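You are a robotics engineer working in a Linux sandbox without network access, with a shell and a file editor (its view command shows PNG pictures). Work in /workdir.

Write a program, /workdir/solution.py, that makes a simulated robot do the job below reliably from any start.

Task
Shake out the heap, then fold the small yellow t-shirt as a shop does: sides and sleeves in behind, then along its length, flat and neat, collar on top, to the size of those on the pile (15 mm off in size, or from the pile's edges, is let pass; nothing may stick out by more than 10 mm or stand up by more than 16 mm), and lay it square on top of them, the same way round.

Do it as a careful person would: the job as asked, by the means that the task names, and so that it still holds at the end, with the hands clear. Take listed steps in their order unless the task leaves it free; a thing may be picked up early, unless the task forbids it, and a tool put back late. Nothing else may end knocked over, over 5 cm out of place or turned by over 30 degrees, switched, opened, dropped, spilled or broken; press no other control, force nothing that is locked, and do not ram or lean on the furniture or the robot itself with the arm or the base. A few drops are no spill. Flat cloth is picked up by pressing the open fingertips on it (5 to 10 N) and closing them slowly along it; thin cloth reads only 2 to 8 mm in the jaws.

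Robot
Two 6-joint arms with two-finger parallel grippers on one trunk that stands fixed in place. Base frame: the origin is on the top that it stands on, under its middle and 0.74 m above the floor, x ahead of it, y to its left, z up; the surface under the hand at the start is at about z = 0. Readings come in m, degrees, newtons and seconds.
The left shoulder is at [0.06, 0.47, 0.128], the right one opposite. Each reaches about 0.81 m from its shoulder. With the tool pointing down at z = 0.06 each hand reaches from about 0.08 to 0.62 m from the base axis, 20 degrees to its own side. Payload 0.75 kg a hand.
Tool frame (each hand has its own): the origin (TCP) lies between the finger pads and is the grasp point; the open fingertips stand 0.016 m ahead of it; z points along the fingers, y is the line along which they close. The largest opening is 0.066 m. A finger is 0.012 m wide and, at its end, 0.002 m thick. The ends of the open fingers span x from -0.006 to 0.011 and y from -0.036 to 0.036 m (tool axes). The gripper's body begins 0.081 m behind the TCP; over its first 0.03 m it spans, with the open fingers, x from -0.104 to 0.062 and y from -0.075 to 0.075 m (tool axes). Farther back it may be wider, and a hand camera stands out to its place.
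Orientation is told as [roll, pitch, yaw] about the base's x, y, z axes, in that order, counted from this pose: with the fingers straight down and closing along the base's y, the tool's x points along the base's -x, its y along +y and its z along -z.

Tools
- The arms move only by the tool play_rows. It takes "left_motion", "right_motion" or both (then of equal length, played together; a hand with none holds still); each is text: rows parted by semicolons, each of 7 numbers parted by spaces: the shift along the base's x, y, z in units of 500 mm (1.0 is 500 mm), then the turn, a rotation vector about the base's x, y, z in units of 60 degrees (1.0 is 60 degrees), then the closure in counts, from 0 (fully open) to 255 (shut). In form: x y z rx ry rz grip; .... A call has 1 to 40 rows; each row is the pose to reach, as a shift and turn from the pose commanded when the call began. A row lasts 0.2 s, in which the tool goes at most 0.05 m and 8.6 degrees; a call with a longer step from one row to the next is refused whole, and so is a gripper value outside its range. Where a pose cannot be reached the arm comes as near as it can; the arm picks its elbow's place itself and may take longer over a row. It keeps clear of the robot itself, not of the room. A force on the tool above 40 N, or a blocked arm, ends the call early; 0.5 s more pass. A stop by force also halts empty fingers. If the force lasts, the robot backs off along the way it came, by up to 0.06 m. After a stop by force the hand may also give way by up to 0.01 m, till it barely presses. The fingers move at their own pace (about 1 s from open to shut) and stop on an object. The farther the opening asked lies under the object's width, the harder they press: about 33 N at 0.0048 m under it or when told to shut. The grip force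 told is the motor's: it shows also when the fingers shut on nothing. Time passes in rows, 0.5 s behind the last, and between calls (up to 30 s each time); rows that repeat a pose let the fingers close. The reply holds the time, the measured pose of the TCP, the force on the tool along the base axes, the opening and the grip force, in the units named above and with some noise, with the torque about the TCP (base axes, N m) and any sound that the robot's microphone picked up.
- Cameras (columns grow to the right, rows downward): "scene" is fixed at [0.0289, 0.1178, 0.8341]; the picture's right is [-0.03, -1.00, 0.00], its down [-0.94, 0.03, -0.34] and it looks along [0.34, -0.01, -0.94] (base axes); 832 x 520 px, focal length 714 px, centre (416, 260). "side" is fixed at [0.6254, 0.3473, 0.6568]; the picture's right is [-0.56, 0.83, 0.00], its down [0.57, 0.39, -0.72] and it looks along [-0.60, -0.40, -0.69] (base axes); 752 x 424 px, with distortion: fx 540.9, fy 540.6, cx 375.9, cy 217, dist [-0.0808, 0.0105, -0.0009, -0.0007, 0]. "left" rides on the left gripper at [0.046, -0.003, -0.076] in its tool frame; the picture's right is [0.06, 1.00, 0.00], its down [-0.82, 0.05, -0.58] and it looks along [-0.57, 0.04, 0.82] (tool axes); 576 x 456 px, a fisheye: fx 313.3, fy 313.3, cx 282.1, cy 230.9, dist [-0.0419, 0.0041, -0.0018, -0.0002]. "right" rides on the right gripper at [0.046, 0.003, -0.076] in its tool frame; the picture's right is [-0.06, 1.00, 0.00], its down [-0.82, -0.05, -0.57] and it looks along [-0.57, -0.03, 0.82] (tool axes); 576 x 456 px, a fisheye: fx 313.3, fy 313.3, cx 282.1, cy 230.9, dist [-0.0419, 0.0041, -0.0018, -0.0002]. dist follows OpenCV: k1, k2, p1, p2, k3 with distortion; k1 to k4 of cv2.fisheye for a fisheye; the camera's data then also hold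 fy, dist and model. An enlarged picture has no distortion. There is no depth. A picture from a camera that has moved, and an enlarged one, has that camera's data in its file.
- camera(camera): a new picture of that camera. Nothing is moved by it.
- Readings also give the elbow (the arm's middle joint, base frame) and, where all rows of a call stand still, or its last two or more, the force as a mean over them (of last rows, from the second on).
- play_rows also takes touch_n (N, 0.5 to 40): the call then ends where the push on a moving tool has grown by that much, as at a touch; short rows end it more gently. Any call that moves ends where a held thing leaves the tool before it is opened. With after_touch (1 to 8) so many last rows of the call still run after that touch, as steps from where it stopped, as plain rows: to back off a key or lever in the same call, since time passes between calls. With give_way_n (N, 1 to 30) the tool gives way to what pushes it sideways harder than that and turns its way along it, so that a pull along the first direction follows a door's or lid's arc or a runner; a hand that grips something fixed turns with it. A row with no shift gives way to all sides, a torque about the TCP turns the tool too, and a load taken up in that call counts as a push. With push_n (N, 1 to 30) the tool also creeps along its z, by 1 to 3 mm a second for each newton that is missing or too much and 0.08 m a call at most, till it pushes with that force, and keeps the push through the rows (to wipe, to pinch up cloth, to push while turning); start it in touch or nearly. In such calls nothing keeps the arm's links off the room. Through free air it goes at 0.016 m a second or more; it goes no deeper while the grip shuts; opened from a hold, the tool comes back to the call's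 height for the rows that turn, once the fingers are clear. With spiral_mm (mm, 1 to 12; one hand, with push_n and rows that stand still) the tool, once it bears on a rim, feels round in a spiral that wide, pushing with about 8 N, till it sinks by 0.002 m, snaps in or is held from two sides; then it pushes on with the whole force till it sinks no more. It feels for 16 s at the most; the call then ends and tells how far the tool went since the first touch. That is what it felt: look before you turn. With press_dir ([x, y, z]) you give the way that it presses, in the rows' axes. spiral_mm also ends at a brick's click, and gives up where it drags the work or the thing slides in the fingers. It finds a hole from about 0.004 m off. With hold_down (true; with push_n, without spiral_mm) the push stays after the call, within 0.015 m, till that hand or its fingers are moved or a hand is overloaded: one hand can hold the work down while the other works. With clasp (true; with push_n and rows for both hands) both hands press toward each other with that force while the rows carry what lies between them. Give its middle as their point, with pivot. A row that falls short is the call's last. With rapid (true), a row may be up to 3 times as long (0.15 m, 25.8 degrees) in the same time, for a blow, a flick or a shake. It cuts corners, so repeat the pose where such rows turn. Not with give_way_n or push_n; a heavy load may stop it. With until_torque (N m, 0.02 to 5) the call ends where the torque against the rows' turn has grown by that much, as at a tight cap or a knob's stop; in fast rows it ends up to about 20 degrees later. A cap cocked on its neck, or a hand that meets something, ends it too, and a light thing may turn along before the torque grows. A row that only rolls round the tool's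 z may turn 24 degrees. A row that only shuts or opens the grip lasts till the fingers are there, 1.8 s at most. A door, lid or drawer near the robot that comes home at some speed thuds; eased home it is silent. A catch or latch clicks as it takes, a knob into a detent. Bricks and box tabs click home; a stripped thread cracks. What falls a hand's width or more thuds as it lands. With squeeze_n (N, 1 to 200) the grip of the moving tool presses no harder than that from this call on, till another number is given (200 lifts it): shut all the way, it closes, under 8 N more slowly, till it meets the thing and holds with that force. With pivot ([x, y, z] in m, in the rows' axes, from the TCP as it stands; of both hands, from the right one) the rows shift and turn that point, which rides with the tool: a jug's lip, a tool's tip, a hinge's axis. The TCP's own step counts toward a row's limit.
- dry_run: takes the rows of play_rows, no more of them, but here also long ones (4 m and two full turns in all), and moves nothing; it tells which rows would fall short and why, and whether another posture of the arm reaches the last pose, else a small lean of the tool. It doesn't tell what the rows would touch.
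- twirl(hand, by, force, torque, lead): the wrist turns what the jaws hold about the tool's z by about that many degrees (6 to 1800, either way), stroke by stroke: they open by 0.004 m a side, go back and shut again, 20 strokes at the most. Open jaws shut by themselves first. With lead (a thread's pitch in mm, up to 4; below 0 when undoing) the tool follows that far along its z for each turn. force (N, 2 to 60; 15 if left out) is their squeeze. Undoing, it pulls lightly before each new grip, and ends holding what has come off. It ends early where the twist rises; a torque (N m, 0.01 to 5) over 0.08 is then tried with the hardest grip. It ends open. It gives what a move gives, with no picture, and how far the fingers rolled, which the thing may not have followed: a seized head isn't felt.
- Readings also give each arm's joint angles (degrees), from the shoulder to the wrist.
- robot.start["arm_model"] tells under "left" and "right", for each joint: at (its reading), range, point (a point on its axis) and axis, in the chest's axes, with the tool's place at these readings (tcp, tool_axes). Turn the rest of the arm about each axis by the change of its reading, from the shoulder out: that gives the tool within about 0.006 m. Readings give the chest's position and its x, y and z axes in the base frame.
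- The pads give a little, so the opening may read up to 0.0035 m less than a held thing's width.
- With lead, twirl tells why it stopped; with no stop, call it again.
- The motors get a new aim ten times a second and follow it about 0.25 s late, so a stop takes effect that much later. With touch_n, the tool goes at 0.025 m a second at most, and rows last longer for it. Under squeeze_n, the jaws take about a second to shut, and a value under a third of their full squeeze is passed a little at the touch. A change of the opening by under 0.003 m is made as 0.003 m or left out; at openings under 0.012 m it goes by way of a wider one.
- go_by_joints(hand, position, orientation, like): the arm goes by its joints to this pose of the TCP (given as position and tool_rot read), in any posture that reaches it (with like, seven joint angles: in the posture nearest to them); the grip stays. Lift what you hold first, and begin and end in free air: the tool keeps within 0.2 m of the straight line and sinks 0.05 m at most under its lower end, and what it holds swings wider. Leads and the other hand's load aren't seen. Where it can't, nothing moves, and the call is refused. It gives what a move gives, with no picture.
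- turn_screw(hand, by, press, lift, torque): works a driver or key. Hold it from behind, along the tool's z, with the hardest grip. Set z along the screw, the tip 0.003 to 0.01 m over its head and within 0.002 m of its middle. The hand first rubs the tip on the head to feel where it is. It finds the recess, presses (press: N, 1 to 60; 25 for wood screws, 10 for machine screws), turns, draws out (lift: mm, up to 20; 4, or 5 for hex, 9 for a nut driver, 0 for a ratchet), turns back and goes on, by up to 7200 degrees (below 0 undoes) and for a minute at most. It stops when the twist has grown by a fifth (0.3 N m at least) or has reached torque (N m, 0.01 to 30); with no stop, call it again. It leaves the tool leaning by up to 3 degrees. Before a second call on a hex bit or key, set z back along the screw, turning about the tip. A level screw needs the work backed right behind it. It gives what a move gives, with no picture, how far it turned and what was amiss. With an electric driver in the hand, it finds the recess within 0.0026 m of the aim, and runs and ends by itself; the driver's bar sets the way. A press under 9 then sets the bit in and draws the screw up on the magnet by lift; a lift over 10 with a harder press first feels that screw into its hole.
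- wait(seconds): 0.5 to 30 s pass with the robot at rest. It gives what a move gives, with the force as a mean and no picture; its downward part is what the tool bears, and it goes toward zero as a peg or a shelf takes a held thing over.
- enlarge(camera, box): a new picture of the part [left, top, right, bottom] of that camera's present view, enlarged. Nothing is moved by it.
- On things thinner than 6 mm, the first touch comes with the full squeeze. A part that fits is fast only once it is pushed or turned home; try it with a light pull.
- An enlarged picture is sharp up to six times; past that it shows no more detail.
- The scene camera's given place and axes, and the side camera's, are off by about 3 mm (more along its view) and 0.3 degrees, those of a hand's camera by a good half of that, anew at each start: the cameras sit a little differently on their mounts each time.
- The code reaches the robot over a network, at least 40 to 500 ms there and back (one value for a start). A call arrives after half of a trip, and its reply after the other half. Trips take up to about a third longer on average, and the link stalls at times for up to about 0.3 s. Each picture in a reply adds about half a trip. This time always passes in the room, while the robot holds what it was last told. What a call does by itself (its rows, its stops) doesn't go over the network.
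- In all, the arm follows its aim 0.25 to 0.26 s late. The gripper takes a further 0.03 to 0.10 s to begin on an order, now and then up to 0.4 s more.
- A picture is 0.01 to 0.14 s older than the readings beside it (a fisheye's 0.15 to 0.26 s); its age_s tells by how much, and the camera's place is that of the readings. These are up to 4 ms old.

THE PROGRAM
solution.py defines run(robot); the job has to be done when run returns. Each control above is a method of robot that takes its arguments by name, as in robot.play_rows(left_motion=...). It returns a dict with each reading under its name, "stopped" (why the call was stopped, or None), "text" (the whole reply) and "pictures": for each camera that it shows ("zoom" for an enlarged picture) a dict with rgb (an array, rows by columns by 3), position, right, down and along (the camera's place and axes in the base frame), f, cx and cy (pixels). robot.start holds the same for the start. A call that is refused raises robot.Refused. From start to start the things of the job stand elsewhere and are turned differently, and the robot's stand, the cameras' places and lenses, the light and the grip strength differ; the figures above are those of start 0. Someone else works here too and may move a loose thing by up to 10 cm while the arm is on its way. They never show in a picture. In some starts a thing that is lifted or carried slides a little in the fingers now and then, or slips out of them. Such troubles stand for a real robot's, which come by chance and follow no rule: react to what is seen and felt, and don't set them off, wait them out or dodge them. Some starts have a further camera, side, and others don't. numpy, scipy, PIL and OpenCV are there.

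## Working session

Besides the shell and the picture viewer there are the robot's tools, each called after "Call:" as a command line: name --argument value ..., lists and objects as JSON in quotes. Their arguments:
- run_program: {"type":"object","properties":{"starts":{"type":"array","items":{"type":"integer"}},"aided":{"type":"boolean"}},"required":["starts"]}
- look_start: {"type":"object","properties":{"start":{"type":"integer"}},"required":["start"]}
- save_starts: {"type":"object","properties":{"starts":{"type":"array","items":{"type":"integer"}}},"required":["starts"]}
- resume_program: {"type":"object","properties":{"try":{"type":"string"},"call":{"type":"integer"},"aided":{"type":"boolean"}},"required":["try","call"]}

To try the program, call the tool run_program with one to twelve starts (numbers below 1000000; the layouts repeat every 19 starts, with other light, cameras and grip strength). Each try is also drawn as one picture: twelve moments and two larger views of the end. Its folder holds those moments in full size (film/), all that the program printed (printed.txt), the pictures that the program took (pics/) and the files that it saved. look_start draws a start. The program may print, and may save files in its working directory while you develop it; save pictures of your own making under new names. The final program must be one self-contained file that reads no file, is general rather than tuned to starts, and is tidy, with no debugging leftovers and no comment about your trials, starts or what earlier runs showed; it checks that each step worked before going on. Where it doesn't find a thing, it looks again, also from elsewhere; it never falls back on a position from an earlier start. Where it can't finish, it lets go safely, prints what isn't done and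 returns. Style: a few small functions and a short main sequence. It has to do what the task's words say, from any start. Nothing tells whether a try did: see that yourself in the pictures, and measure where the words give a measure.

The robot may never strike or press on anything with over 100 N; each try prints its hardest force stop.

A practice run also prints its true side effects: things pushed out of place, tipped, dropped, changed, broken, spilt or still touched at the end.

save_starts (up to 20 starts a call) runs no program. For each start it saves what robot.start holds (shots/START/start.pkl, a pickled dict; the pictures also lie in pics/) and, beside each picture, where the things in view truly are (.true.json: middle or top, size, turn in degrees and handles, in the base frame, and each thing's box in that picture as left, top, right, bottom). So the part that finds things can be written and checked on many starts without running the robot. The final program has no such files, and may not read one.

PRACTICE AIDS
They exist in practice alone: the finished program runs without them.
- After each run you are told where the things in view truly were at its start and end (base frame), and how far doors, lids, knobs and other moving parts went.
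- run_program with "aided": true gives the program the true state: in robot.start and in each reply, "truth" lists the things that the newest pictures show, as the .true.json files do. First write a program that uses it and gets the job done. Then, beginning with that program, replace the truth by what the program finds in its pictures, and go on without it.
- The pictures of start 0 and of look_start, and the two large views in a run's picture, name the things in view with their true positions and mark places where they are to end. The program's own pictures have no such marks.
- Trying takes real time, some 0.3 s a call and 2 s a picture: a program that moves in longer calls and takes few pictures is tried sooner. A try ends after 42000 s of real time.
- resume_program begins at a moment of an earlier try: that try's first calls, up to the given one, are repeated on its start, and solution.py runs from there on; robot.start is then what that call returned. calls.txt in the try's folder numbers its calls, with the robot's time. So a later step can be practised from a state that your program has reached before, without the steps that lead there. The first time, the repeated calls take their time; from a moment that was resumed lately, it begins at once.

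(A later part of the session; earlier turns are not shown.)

Call:
run_program --starts '[10070,10071,10072,10073,10074,10075,10076,10077,10078,10079,10080,10081]'

```text
start 10070: the program ran to its end; ended at 1652 s after 671 calls; force stops 0; side effects: none; picture: runs/037_start10070/film.png
truly, at the start (base frame, m): small yellow t-shirt middle [0.334, 0.095, 0.023], its own corners (two of the hem, then the upper outer ends) [[0.269, 0.032, 0.002], [0.36, 0.019, 0.014], [0.426, 0.051, 0.01], [0.25, 0.163, 0.001]], the middle of its top edge [0.441, 0.124, 0.013], 24% lying open; lens fluid bottle middle [0.345, -0.217, 0.037], turned -90.0 degrees; white dropper nozzle middle [0.275, -0.217, 0.014], turned 90.0 degrees; folded green t-shirt middle [0.339, 0.412, 0.03], turned -125.0 degrees; blue dropper cap middle [0.21, -0.217, 0.01], turned 90.0 degrees; folded orange t-shirt middle [0.34, 0.416, 0.01], turned -128.0 degrees; green tray middle [0.515, -0.31, 0.011], turned -90.0 degrees; red cloth middle [0.301, -0.399, 0.017], its own corners [[0.217, -0.335, 0.01], [0.269, -0.381, 0.001], [0.283, -0.527, 0.001], [0.404, -0.385, 0.001]], 29% lying open
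truly, at the end (base frame, m): small yellow t-shirt middle [0.338, 0.417, 0.052], its own corners (two of the hem, then the upper outer ends) [[0.436, 0.388, 0.056], [0.384, 0.333, 0.049], [0.391, 0.382, 0.048], [0.372, 0.366, 0.051]], the middle of its top edge [0.424, 0.387, 0.057], 28% lying open; folded green t-shirt middle [0.344, 0.413, 0.03], turned -117.0 degrees; blue dropper cap middle [0.21, -0.217, 0.01], turned 90.0 degrees; folded orange t-shirt middle [0.344, 0.413, 0.01], turned -118.0 degrees; white dropper nozzle middle [0.275, -0.217, 0.014], turned 90.0 degrees; red cloth middle [0.301, -0.399, 0.017], its own corners [[0.217, -0.335, 0.01], [0.269, -0.381, 0.001], [0.283, -0.527, 0.001], [0.404, -0.385, 0.001]], 29% lying open; lens fluid bottle middle [0.345, -0.217, 0.037], turned -90.0 degrees; green tray middle [0.515, -0.31, 0.011], turned -90.0 degrees
Sides folded in to 152 mm, the collar +14 mm from the middle.
Folded to 205 x 189 mm, up to 5 mm off the edges of the pile.
Beginning again: the folded shirt does not lie smooth.
Sides folded in to 148 mm, the collar -5 mm from the middle.
Folded to 214 x 186 mm, up to 9 mm off the edges of the pile.
Beginning again: the folded shirt does not match the pile.
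Sides folded in to 142 mm, the collar -12 mm from the middle.
Folded to 205 x 181 mm, up to 6 mm off the edges of the pile.
Beginning again: the folded shirt does not lie smooth.
Sides folded in to 151 mm, the collar +1 mm from the middle.
Folded to 202 x 198 mm, up to 9 mm off the edges of the pile.
Not done: folding the shirt neatly onto the pile (the folded shirt does not match the pile).
Done: leaving the pile in its place.
Done: clearing the hands.

start 10071: the program ran to its end; ended at 1825 s after 755 calls; force stops 0; side effects: none; picture: runs/037_start10071/film.png
truly, at the start (base frame, m): small yellow t-shirt middle [0.339, 0.095, 0.025], its own corners (two of the hem, then the upper outer ends) [[0.325, 0.123, 0.001], [0.249, 0.149, 0.002], [0.296, 0.164, 0.005], [0.379, 0.049, 0.008]], the middle of its top edge [0.332, 0.203, 0.002], 25% lying open; lens fluid bottle middle [0.345, -0.217, 0.037], turned -90.0 degrees; white dropper nozzle middle [0.275, -0.217, 0.014], turned 90.0 degrees; blue dropper cap middle [0.21, -0.217, 0.01], turned 90.0 degrees; folded green t-shirt middle [0.355, 0.475, 0.03], turned -114.0 degrees; folded orange t-shirt middle [0.358, 0.477, 0.01], turned -116.0 degrees; green tray middle [0.515, -0.31, 0.011], turned -90.0 degrees; red cloth middle [0.301, -0.399, 0.017], its own corners [[0.217, -0.335, 0.01], [0.269, -0.381, 0.001], [0.283, -0.527, 0.001], [0.403, -0.385, 0.001]], 29% lying open
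truly, at the end (base frame, m): small yellow t-shirt middle [0.364, 0.486, 0.052], its own corners (two of the hem, then the upper outer ends) [[0.468, 0.506, 0.047], [0.434, 0.405, 0.045], [0.405, 0.486, 0.056], [0.388, 0.43, 0.056]], the middle of its top edge [0.449, 0.454, 0.042], 28% lying open; folded green t-shirt middle [0.362, 0.49, 0.03], turned -119.0 degrees; blue dropper cap middle [0.21, -0.217, 0.01], turned 90.0 degrees; folded orange t-shirt middle [0.361, 0.486, 0.01], turned -119.0 degrees; white dropper nozzle middle [0.275, -0.217, 0.014], turned 90.0 degrees; red cloth middle [0.301, -0.399, 0.017], its own corners [[0.217, -0.335, 0.01], [0.269, -0.381, 0.001], [0.283, -0.527, 0.001], [0.403, -0.385, 0.001]], 29% lying open; lens fluid bottle middle [0.345, -0.217, 0.037], turned -90.0 degrees; green tray middle [0.515, -0.31, 0.011], turned -90.0 degrees; nylon glide ring middle [0.12, -0.645, 0.006], turned 90.0 degrees
Sides folded in to 135 mm, the collar +5 mm from the middle.
Folded to 207 x 189 mm, up to 9 mm off the edges of the pile.
Beginning again: the folded shirt does not match the pile.
Sides folded in to 149 mm, the collar +1 mm from the middle.
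Folded to 213 x 196 mm, up to 15 mm off the edges of the pile.
Beginning again: the folded shirt does not match the pile.
Sides folded in to 148 mm, the collar +9 mm from the middle.
Folded to 211 x 194 mm, up to 11 mm off the edges of the pile.
Beginning again: the folded shirt does not lie smooth.
Sides folded in to 151 mm, the collar +5 mm from the middle.
Folded to 207 x 200 mm, up to 15 mm off the edges of the pile.
Beginning again: the folded shirt does not match the pile.
Sides folded in to 145 mm, the collar +8 mm from the middle.
Folded to 213 x 192 mm, up to 13 mm off the edges of the pile.
Not done: folding the shirt neatly onto the pile (the folded shirt does not lie smooth).
Done: leaving the pile in its place.
Done: clearing the hands.

start 10072: the program ran to its end; ended at 493 s after 196 calls; force stops 0; side effects: none; picture: runs/037_start10072/film.png
truly, at the start (base frame, m): small yellow t-shirt middle [0.345, 0.106, 0.023], its own corners (two of the hem, then the upper outer ends) [[0.421, 0.055, 0.002], [0.414, 0.147, 0.014], [0.369, 0.206, 0.01], [0.296, 0.01, 0.001]], the middle of its top edge [0.294, 0.205, 0.013], 24% lying open; folded green t-shirt middle [0.372, 0.451, 0.03], turned -103.0 degrees; folded orange t-shirt middle [0.377, 0.454, 0.01], turned -105.0 degrees; lens fluid bottle middle [0.345, -0.217, 0.037], turned -90.0 degrees; white dropper nozzle middle [0.275, -0.217, 0.014], turned 90.0 degrees; blue dropper cap middle [0.21, -0.217, 0.01], turned 90.0 degrees; green tray middle [0.515, -0.31, 0.011], turned -90.0 degrees; red cloth middle [0.301, -0.399, 0.017], its own corners [[0.217, -0.335, 0.01], [0.269, -0.381, 0.001], [0.283, -0.527, 0.001], [0.404, -0.385, 0.001]], 29% lying open
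truly, at the end (base frame, m): small yellow t-shirt middle [0.354, 0.452, 0.051], its own corners (two of the hem, then the upper outer ends) [[0.451, 0.508, 0.054], [0.436, 0.392, 0.046], [0.426, 0.463, 0.049], [0.371, 0.411, 0.056]], the middle of its top edge [0.453, 0.447, 0.042], 29% lying open; folded green t-shirt middle [0.361, 0.454, 0.03], turned -99.0 degrees; blue dropper cap middle [0.21, -0.217, 0.01], turned 90.0 degrees; folded orange t-shirt middle [0.361, 0.457, 0.01], turned -101.0 degrees; white dropper nozzle middle [0.275, -0.217, 0.014], turned 90.0 degrees; red cloth middle [0.301, -0.399, 0.017], its own corners [[0.217, -0.335, 0.01], [0.269, -0.381, 0.001], [0.283, -0.527, 0.001], [0.404, -0.385, 0.001]], 29% lying open; lens fluid bottle middle [0.345, -0.217, 0.037], turned -90.0 degrees; green tray middle [0.515, -0.31, 0.011], turned -90.0 degrees
Sides folded in to 152 mm, the collar +14 mm from the middle.
Folded to 210 x 192 mm, up to 9 mm off the edges of the pile.
Done: folding the shirt neatly onto the pile.
Done: leaving the pile in its place.
Done: clearing the hands.

start 10073: the program ran to its end; ended at 875 s after 386 calls; force stops 0; side effects: none; picture: runs/037_start10073/film.png
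truly, at the start (base frame, m): small yellow t-shirt middle [0.335, 0.115, 0.023], its own corners (two of the hem, then the upper outer ends) [[0.392, 0.186, 0.002], [0.3, 0.188, 0.015], [0.238, 0.148, 0.01], [0.426, 0.058, 0.001]], the middle of its top edge [0.231, 0.073, 0.013], 24% lying open; folded green t-shirt middle [0.324, 0.409, 0.03], turned -105.0 degrees; folded orange t-shirt middle [0.328, 0.412, 0.01], turned -108.0 degrees; lens fluid bottle middle [0.345, -0.217, 0.037], turned -90.0 degrees; white dropper nozzle middle [0.275, -0.217, 0.014], turned 90.0 degrees; blue dropper cap middle [0.21, -0.217, 0.01], turned 90.0 degrees; green tray middle [0.515, -0.31, 0.011], turned -90.0 degrees; red cloth middle [0.301, -0.399, 0.017], its own corners [[0.217, -0.335, 0.01], [0.269, -0.381, 0.001], [0.283, -0.527, 0.001], [0.404, -0.385, 0.001]], 29% lying open
truly, at the end (base frame, m): small yellow t-shirt middle [0.329, 0.419, 0.053], its own corners (two of the hem, then the upper outer ends) [[0.438, 0.451, 0.048], [0.411, 0.347, 0.045], [0.375, 0.435, 0.047], [0.348, 0.369, 0.054]], the middle of its top edge [0.418, 0.4, 0.045], 26% lying open; folded green t-shirt middle [0.334, 0.422, 0.03], turned -104.0 degrees; folded orange t-shirt middle [0.337, 0.422, 0.01], turned -105.0 degrees; blue dropper cap middle [0.21, -0.217, 0.01], turned 90.0 degrees; white dropper nozzle middle [0.275, -0.217, 0.014], turned 90.0 degrees; red cloth middle [0.301, -0.399, 0.017], its own corners [[0.217, -0.335, 0.01], [0.269, -0.381, 0.001], [0.283, -0.527, 0.001], [0.404, -0.385, 0.001]], 29% lying open; lens fluid bottle middle [0.345, -0.217, 0.037], turned -90.0 degrees; green tray middle [0.515, -0.31, 0.011], turned -90.0 degrees; nylon glide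 ring middle [0.12, -0.645, 0.006], turned 90.0 degrees
Sides folded in to 138 mm, the collar -3 mm from the middle.
Folded to 204 x 187 mm, up to 8 mm off the edges of the pile.
Beginning again: the folded shirt does not match the pile.
Sides folded in to 136 mm, the collar +7 mm from the middle.
Folded to 206 x 184 mm, up to 6 mm off the edges of the pile.
Done: folding the shirt neatly onto the pile.
Done: leaving the pile in its place.
Done: clearing the hands.

start 10074: the program ran to its end; ended at 356 s after 148 calls; force stops 0; side effects: none; picture: runs/037_start10074/film.png
truly, at the start (base frame, m): small yellow t-shirt middle [0.331, 0.096, 0.023], its own corners (two of the hem, then the upper outer ends) [[0.251, 0.052, 0.002], [0.336, 0.016, 0.015], [0.409, 0.028, 0.01], [0.268, 0.183, 0.001]], the middle of its top edge [0.443, 0.095, 0.013], 24% lying open; lens fluid bottle middle [0.345, -0.217, 0.037], turned -90.0 degrees; white dropper nozzle middle [0.275, -0.217, 0.014], turned 90.0 degrees; blue dropper cap middle [0.21, -0.217, 0.01], turned 90.0 degrees; folded green t-shirt middle [0.398, 0.424, 0.03], turned -64.0 degrees; folded orange t-shirt middle [0.399, 0.433, 0.01], turned -67.0 degrees; green tray middle [0.515, -0.31, 0.011], turned -90.0 degrees; red cloth middle [0.301, -0.399, 0.017], its own corners [[0.217, -0.335, 0.01], [0.269, -0.381, 0.001], [0.283, -0.527, 0.001], [0.404, -0.385, 0.001]], 29% lying open
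truly, at the end (base frame, m): small yellow t-shirt middle [0.387, 0.428, 0.053], its own corners (two of the hem, then the upper outer ends) [[0.446, 0.507, 0.054], [0.482, 0.445, 0.046], [0.405, 0.5, 0.054], [0.444, 0.44, 0.053]], the middle of its top edge [0.483, 0.456, 0.047], 26% lying open; blue dropper cap middle [0.21, -0.217, 0.01], turned 90.0 degrees; folded green t-shirt middle [0.393, 0.427, 0.03], turned -64.0 degrees; white dropper nozzle middle [0.275, -0.217, 0.014], turned 90.0 degrees; folded orange t-shirt middle [0.391, 0.432, 0.01], turned -66.0 degrees; red cloth middle [0.301, -0.399, 0.017], its own corners [[0.217, -0.335, 0.01], [0.269, -0.381, 0.001], [0.283, -0.527, 0.001], [0.404, -0.385, 0.001]], 29% lying open; lens fluid bottle middle [0.345, -0.217, 0.037], turned -90.0 degrees; green tray middle [0.515, -0.31, 0.011], turned -90.0 degrees; nylon glide ring middle [0.12, -0.645, 0.006], turned 90.0 degrees
Sides folded in to 147 mm, the collar -9 mm from the middle.
Folded to 209 x 177 mm, up to 5 mm off the edges of the pile.
Done: folding the shirt neatly onto the pile.
Done: leaving the pile in its place.
Done: clearing the hands.

start 10075: the program ran to its end; ended at 1829 s after 790 calls; force stops 0; side effects: none; picture: runs/037_start10075/film.png
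truly, at the start (base frame, m): small yellow t-shirt middle [0.337, 0.094, 0.025], its own corners (two of the hem, then the upper outer ends) [[0.328, 0.124, 0.001], [0.258, 0.164, 0.002], [0.307, 0.17, 0.005], [0.368, 0.042, 0.008]], the middle of its top edge [0.35, 0.201, 0.002], 25% lying open; lens fluid bottle middle [0.345, -0.217, 0.037], turned -90.0 degrees; white dropper nozzle middle [0.275, -0.217, 0.014], turned 90.0 degrees; blue dropper cap middle [0.21, -0.217, 0.01], turned 90.0 degrees; folded green t-shirt middle [0.328, 0.386, 0.03], turned -65.0 degrees; folded orange t-shirt middle [0.33, 0.396, 0.01], turned -68.0 degrees; green tray middle [0.515, -0.31, 0.011], turned -90.0 degrees; red cloth middle [0.301, -0.399, 0.017], its own corners [[0.217, -0.335, 0.01], [0.269, -0.381, 0.001], [0.283, -0.527, 0.001], [0.403, -0.385, 0.001]], 29% lying open
truly, at the end (base frame, m): small yellow t-shirt middle [0.293, 0.375, 0.054], its own corners (two of the hem, then the upper outer ends) [[0.386, 0.436, 0.042], [0.361, 0.371, 0.044], [0.32, 0.338, 0.061], [0.376, 0.376, 0.043]], the middle of its top edge [0.39, 0.409, 0.044], 28% lying open; folded green t-shirt middle [0.302, 0.376, 0.03], turned -69.0 degrees; blue dropper cap middle [0.21, -0.217, 0.01], turned 90.0 degrees; folded orange t-shirt middle [0.304, 0.385, 0.01], turned -71.0 degrees; white dropper nozzle middle [0.275, -0.217, 0.014], turned 90.0 degrees; red cloth middle [0.301, -0.399, 0.017], its own corners [[0.217, -0.335, 0.01], [0.269, -0.381, 0.001], [0.283, -0.527, 0.001], [0.403, -0.385, 0.001]], 29% lying open; lens fluid bottle middle [0.345, -0.217, 0.037], turned -90.0 degrees; green tray middle [0.515, -0.31, 0.011], turned -90.0 degrees; nylon glide ring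 middle [0.12, -0.645, 0.006], turned 90.0 degrees
Sides folded in to 164 mm, the collar +7 mm from the middle.
Beginning again: the sides are not folded in evenly.
Sides folded in to 143 mm, the collar +12 mm from the middle.
Folded to 213 x 183 mm, up to 9 mm off the edges of the pile.
Beginning again: the folded shirt does not match the pile.
Sides folded in to 134 mm, the collar -12 mm from the middle.
Beginning again: the sides are not folded in evenly.
Sides folded in to 153 mm, the collar +2 mm from the middle.
Folded to 215 x 189 mm, up to 14 mm off the edges of the pile.
Beginning again: the folded shirt does not match the pile.
Sides folded in to 146 mm, the collar +9 mm from the middle.
Folded to 223 x 186 mm, up to 12 mm off the edges of the pile.
Not done: folding the shirt neatly onto the pile (the folded shirt does not match the pile).
Done: leaving the pile in its place.
Done: clearing the hands.

start 10076: the program ran to its end; ended at 432 s after 176 calls; force stops 0; side effects: none; picture: runs/037_start10076/film.png
truly, at the start (base frame, m): small yellow t-shirt middle [0.329, 0.113, 0.023], its own corners (two of the hem, then the upper outer ends) [[0.326, 0.204, 0.002], [0.255, 0.145, 0.014], [0.233, 0.074, 0.01], [0.435, 0.128, 0.001]], the middle of its top edge [0.277, 0.014, 0.013], 24% lying open; red cloth middle [0.301, -0.399, 0.017], its own corners [[0.217, -0.335, 0.01], [0.269, -0.381, 0.001], [0.283, -0.527, 0.001], [0.403, -0.385, 0.001]], 29% lying open; green tray middle [0.515, -0.31, 0.011], turned -90.0 degrees; lens fluid bottle middle [0.345, -0.217, 0.037], turned -90.0 degrees; folded green t-shirt middle [0.3, 0.453, 0.03], turned -103.0 degrees; pegged wooden platter middle [0.305, -0.72, 0.019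], turned -90.0 degrees; folded orange t-shirt middle [0.305, 0.457, 0.01], turned -105.0 degrees; white dropper nozzle middle [0.275, -0.217, 0.014], turned 90.0 degrees; blue dropper cap middle [0.21, -0.217, 0.01], turned 90.0 degrees
truly, at the end (base frame, m): small yellow t-shirt middle [0.303, 0.457, 0.056], its own corners (two of the hem, then the upper outer ends) [[0.37, 0.427, 0.05], [0.389, 0.409, 0.042], [0.338, 0.47, 0.065], [0.349, 0.449, 0.068]], the middle of its top edge [0.39, 0.442, 0.042], 26% lying open; folded green t-shirt middle [0.306, 0.457, 0.03], turned -100.0 degrees; folded orange t-shirt middle [0.309, 0.458, 0.01], turned -102.0 degrees; blue dropper cap middle [0.21, -0.217, 0.01], turned 90.0 degrees; white dropper nozzle middle [0.275, -0.217, 0.014], turned 90.0 degrees; red cloth middle [0.301, -0.399, 0.017], its own corners [[0.217, -0.335, 0.01], [0.269, -0.381, 0.001], [0.283, -0.527, 0.001], [0.403, -0.385, 0.001]], 29% lying open; lens fluid bottle middle [0.345, -0.217, 0.037], turned -90.0 degrees; green tray middle [0.515, -0.31, 0.011], turned -90.0 degrees
Sides folded in to 148 mm, the collar -6 mm from the middle.
Folded to 205 x 185 mm, up to 6 mm off the edges of the pile.
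Done: folding the shirt neatly onto the pile.
Done: leaving the pile in its place.
Done: clearing the hands.

start 10077: the program ran to its end; ended at 1087 s after 477 calls; force stops 0; side effects: none; picture: runs/037_start10077/film.png
truly, at the start (base frame, m): small yellow t-shirt middle [0.337, 0.096, 0.023], its own corners (two of the hem, then the upper outer ends) [[0.302, 0.012, 0.002], [0.391, 0.035, 0.015], [0.441, 0.091, 0.01], [0.234, 0.125, 0.001]], the middle of its top edge [0.426, 0.164, 0.013], 24% lying open; folded green t-shirt middle [0.415, 0.385, 0.03], turned -104.0 degrees; lens fluid bottle middle [0.345, -0.217, 0.037], turned -90.0 degrees; white dropper nozzle middle [0.275, -0.217, 0.014], turned 90.0 degrees; blue dropper cap middle [0.21, -0.217, 0.01], turned 90.0 degrees; folded orange t-shirt middle [0.42, 0.389, 0.01], turned -106.0 degrees; green tray middle [0.515, -0.31, 0.011], turned -90.0 degrees; red cloth middle [0.301, -0.399, 0.017], its own corners [[0.217, -0.335, 0.01], [0.269, -0.381, 0.001], [0.283, -0.527, 0.001], [0.404, -0.385, 0.001]], 29% lying open
truly, at the end (base frame, m): small yellow t-shirt middle [0.41, 0.39, 0.054], its own corners (two of the hem, then the upper outer ends) [[0.485, 0.367, 0.052], [0.485, 0.33, 0.05], [0.457, 0.404, 0.059], [0.453, 0.363, 0.063]], the middle of its top edge [0.496, 0.359, 0.043], 26% lying open; blue dropper cap middle [0.21, -0.217, 0.01], turned 90.0 degrees; white dropper nozzle middle [0.275, -0.217, 0.014], turned 90.0 degrees; folded green t-shirt middle [0.42, 0.39, 0.03], turned -109.0 degrees; lens fluid bottle middle [0.345, -0.217, 0.037], turned -90.0 degrees; red cloth middle [0.301, -0.399, 0.017], its own corners [[0.217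, -0.335, 0.01], [0.269, -0.381, 0.001], [0.283, -0.527, 0.001], [0.404, -0.385, 0.001]], 29% lying open; folded orange t-shirt middle [0.421, 0.391, 0.01], turned -111.0 degrees; green tray middle [0.515, -0.31, 0.011], turned -90.0 degrees
Sides folded in to 148 mm, the collar +12 mm from the middle.
Folded to 208 x 187 mm, up to 9 mm off the edges of the pile.
Beginning again: the folded shirt does not lie smooth.
Sides folded in to 143 mm, the collar +2 mm from the middle.
Folded to 207 x 207 mm, up to 14 mm off the edges of the pile.
Beginning again: the folded shirt does not match the pile.
Sides folded in to 147 mm, the collar +7 mm from the middle.
Folded to 206 x 184 mm, up to 11 mm off the edges of the pile.
Done: folding the shirt neatly onto the pile.
Done: leaving the pile in its place.
Done: clearing the hands.

start 10078: the program ran to its end; ended at 1924 s after 803 calls; force stops 0; side effects: none; picture: runs/037_start10078/film.png
truly, at the start (base frame, m): small yellow t-shirt middle [0.329, 0.115, 0.025], its own corners (two of the hem, then the upper outer ends) [[0.347, 0.089, 0.001], [0.426, 0.074, 0.002], [0.382, 0.052, 0.005], [0.283, 0.154, 0.008]], the middle of its top edge [0.352, 0.009, 0.002], 25% lying open; lens fluid bottle middle [0.345, -0.217, 0.037], turned -90.0 degrees; white dropper nozzle middle [0.275, -0.217, 0.014], turned 90.0 degrees; blue dropper cap middle [0.21, -0.217, 0.01], turned 90.0 degrees; folded green t-shirt middle [0.417, 0.48, 0.03], turned -89.0 degrees; folded orange t-shirt middle [0.423, 0.485, 0.01], turned -92.0 degrees; green tray middle [0.515, -0.31, 0.011], turned -90.0 degrees; red cloth middle [0.301, -0.399, 0.017], its own corners [[0.217, -0.335, 0.01], [0.269, -0.381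, 0.001], [0.283, -0.527, 0.001], [0.404, -0.385, 0.001]], 29% lying open
truly, at the end (base frame, m): small yellow t-shirt middle [0.418, 0.49, 0.054], its own corners (two of the hem, then the upper outer ends) [[0.512, 0.495, 0.047], [0.504, 0.489, 0.056], [0.467, 0.554, 0.042], [0.452, 0.438, 0.057]], the middle of its top edge [0.51, 0.464, 0.05], 24% lying open; blue dropper cap middle [0.21, -0.217, 0.01], turned 90.0 degrees; folded green t-shirt middle [0.42, 0.488, 0.03], turned -94.0 degrees; white dropper nozzle middle [0.275, -0.217, 0.014], turned 90.0 degrees; folded orange t-shirt middle [0.42, 0.49, 0.01], turned -96.0 degrees; lens fluid bottle middle [0.345, -0.217, 0.037], turned -90.0 degrees; red cloth middle [0.301, -0.399, 0.017], its own corners [[0.217, -0.335, 0.01], [0.269, -0.381, 0.001], [0.283, -0.527, 0.001], [0.404, -0.385, 0.001]], 29% lying open; green tray middle [0.515, -0.31, 0.011], turned -90.0 degrees
Sides folded in to 125 mm, the collar -11 mm from the middle.
Beginning again: the sides are not folded in evenly.
Sides folded in to 158 mm, the collar -3 mm from the middle.
Beginning again: the sides are not folded in evenly.
Sides folded in to 147 mm, the collar -10 mm from the middle.
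Folded to 203 x 194 mm, up to 12 mm off the edges of the pile.
Beginning again: the folded shirt does not match the pile.
Sides folded in to 148 mm, the collar -17 mm from the middle.
Folded to 209 x 206 mm, up to 18 mm off the edges of the pile.
Beginning again: the folded shirt does not match the pile.
Sides folded in to 127 mm, the collar +3 mm from the middle.
Beginning again: the sides are not folded in evenly.
Sides folded in to 131 mm, the collar -5 mm from the middle.
Folded to 207 x 164 mm, up to 10 mm off the edges of the pile.
Not done: folding the shirt neatly onto the pile (the folded shirt does not match the pile).
Done: leaving the pile in its place.
Done: clearing the hands.

start 10079: the program ran to its end; ended at 281 s after 132 calls; force stops 0; side effects: none; picture: runs/037_start10079/film.png
truly, at the start (base frame, m): small yellow t-shirt middle [0.341, 0.098, 0.023], its own corners (two of the hem, then the upper outer ends) [[0.347, 0.007, 0.002], [0.416, 0.067, 0.014], [0.436, 0.138, 0.01], [0.236, 0.079, 0.001]], the middle of its top edge [0.391, 0.198, 0.013], 24% lying open; lens fluid bottle middle [0.345, -0.217, 0.037], turned -90.0 degrees; white dropper nozzle middle [0.275, -0.217, 0.014], turned 90.0 degrees; blue dropper cap middle [0.21, -0.217, 0.01], turned 90.0 degrees; folded green t-shirt middle [0.323, 0.438, 0.03], turned -79.0 degrees; folded orange t-shirt middle [0.327, 0.448, 0.01], turned -81.0 degrees; green tray middle [0.515, -0.31, 0.011], turned -90.0 degrees; red cloth middle [0.301, -0.399, 0.017], its own corners [[0.217, -0.335, 0.01], [0.269, -0.381, 0.001], [0.283, -0.527, 0.001], [0.404, -0.385, 0.001]], 29% lying open
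truly, at the end (base frame, m): small yellow t-shirt middle [0.317, 0.436, 0.052], its own corners (two of the hem, then the upper outer ends) [[0.406, 0.453, 0.053], [0.406, 0.377, 0.054], [0.362, 0.461, 0.05], [0.363, 0.387, 0.054]], the middle of its top edge [0.412, 0.449, 0.054], 27% lying open; folded green t-shirt middle [0.324, 0.437, 0.03], turned -88.0 degrees; folded orange t-shirt middle [0.329, 0.441, 0.01], turned -89.0 degrees; blue dropper cap middle [0.21, -0.217, 0.01], turned 90.0 degrees; white dropper nozzle middle [0.275, -0.217, 0.014], turned 90.0 degrees; red cloth middle [0.301, -0.399, 0.017], its own corners [[0.217, -0.335, 0.01], [0.269, -0.381, 0.001], [0.283, -0.527, 0.001], [0.404, -0.385, 0.001]], 29% lying open; lens fluid bottle middle [0.345, -0.217, 0.037], turned -90.0 degrees; green tray middle [0.515, -0.31, 0.011], turned -90.0 degrees
Sides folded in to 139 mm, the collar -10 mm from the middle.
Folded to 208 x 184 mm, up to 7 mm off the edges of the pile.
Done: folding the shirt neatly onto the pile.
Done: leaving the pile in its place.
Done: clearing the hands.

start 10080: the program ran to its end; ended at 922 s after 371 calls; force stops 0; side effects: none; picture: runs/037_start10080/film.png
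truly, at the start (base frame, m): small yellow t-shirt middle [0.345, 0.106, 0.023], its own corners (two of the hem, then the upper outer ends) [[0.421, 0.055, 0.002], [0.414, 0.147, 0.015], [0.369, 0.206, 0.01], [0.296, 0.01, 0.001]], the middle of its top edge [0.294, 0.205, 0.013], 24% lying open; lens fluid bottle middle [0.345, -0.217, 0.037], turned -90.0 degrees; white dropper nozzle middle [0.275, -0.217, 0.014], turned 90.0 degrees; folded green t-shirt middle [0.396, 0.43, 0.03], turned -60.0 degrees; blue dropper cap middle [0.21, -0.217, 0.01], turned 90.0 degrees; folded orange t-shirt middle [0.397, 0.436, 0.01], turned -62.0 degrees; green tray middle [0.515, -0.31, 0.011], turned -90.0 degrees; red cloth middle [0.301, -0.399, 0.017], its own corners [[0.217, -0.335, 0.01], [0.269, -0.381, 0.001], [0.283, -0.527, 0.001], [0.403, -0.385, 0.001]], 29% lying open
truly, at the end (base frame, m): small yellow t-shirt middle [0.387, 0.429, 0.053], its own corners (two of the hem, then the upper outer ends) [[0.465, 0.497, 0.046], [0.484, 0.432, 0.045], [0.418, 0.452, 0.057], [0.449, 0.414, 0.057]], the middle of its top edge [0.474, 0.461, 0.043], 26% lying open; blue dropper cap middle [0.21, -0.217, 0.01], turned 90.0 degrees; folded green t-shirt middle [0.395, 0.431, 0.03], turned -69.0 degrees; white dropper nozzle middle [0.275, -0.217, 0.014], turned 90.0 degrees; folded orange t-shirt middle [0.395, 0.44, 0.01], turned -71.0 degrees; red cloth middle [0.301, -0.399, 0.017], its own corners [[0.217, -0.335, 0.01], [0.269, -0.381, 0.001], [0.283, -0.527, 0.001], [0.403, -0.385, 0.001]], 29% lying open; lens fluid bottle middle [0.345, -0.217, 0.037], turned -90.0 degrees; green tray middle [0.515, -0.31, 0.011], turned -90.0 degrees
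Sides folded in to 145 mm, the collar +13 mm from the middle.
Folded to 206 x 176 mm, up to 14 mm off the edges of the pile.
Beginning again: the folded shirt does not match the pile.
Sides folded in to 146 mm, the collar +5 mm from the middle.
Folded to 207 x 173 mm, up to 7 mm off the edges of the pile.
Done: folding the shirt neatly onto the pile.
Done: leaving the pile in its place.
Done: clearing the hands.

start 10081: the program ran to its end; ended at 892 s after 333 calls; force stops 0; side effects: none; picture: runs/037_start10081/film.png
truly, at the start (base frame, m): small yellow t-shirt middle [0.342, 0.114, 0.025], its own corners (two of the hem, then the upper outer ends) [[0.325, 0.087, 0.001], [0.343, 0.009, 0.002], [0.305, 0.041, 0.005], [0.359, 0.172, 0.008]], the middle of its top edge [0.253, 0.052, 0.002], 25% lying open; folded green t-shirt middle [0.331, 0.452, 0.03], turned -101.0 degrees; lens fluid bottle middle [0.345, -0.217, 0.037], turned -90.0 degrees; white dropper nozzle middle [0.275, -0.217, 0.014], turned 90.0 degrees; folded orange t-shirt middle [0.336, 0.456, 0.01], turned -104.0 degrees; blue dropper cap middle [0.21, -0.217, 0.01], turned 90.0 degrees; green tray middle [0.515, -0.31, 0.011], turned -90.0 degrees
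truly, at the end (base frame, m): small yellow t-shirt middle [0.33, 0.466, 0.052], its own corners (two of the hem, then the upper outer ends) [[0.425, 0.477, 0.047], [0.41, 0.404, 0.047], [0.364, 0.478, 0.058], [0.382, 0.415, 0.059]], the middle of its top edge [0.424, 0.454, 0.045], 26% lying open; folded green t-shirt middle [0.331, 0.467, 0.03], turned -98.0 degrees; folded orange t-shirt middle [0.334, 0.465, 0.01], turned -99.0 degrees; blue dropper cap middle [0.21, -0.217, 0.01], turned 90.0 degrees; white dropper nozzle middle [0.275, -0.217, 0.014], turned 90.0 degrees; red cloth middle [0.301, -0.399, 0.017], its own corners [[0.217, -0.335, 0.01], [0.269, -0.381, 0.001], [0.283, -0.527, 0.001], [0.404, -0.385, 0.001]], 29% lying open; lens fluid bottle middle [0.345, -0.217, 0.037], turned -90.0 degrees; green tray middle [0.515, -0.31, 0.011], turned -90.0 degrees; nylon glide ring middle [0.12, -0.645, 0.006], turned 90.0 degrees
Sides folded in to 162 mm, the collar +11 mm from the middle.
Beginning again: the sides are not folded in evenly.
Taking a new hold: the heap stays bunched.
Sides folded in to 143 mm, the collar +7 mm from the middle.
Folded to 211 x 186 mm, up to 7 mm off the edges of the pile.
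Done: folding the shirt neatly onto the pile.
Done: leaving the pile in its place.
Done: clearing the hands.
```

```bash
cd /workdir; ls runs | tail -15; wc -l solution.py dev/core.py dev/job.py
```

```text
036_start6237
036_start6506
036_start6640
037_start10070
037_start10071
037_start10072
037_start10073
037_start10074
037_start10075
037_start10076
037_start10077
037_start10078
037_start10079
037_start10080
037_start10081
  941 solution.py
  393 dev/core.py
  561 dev/job.py
 1895 total
```

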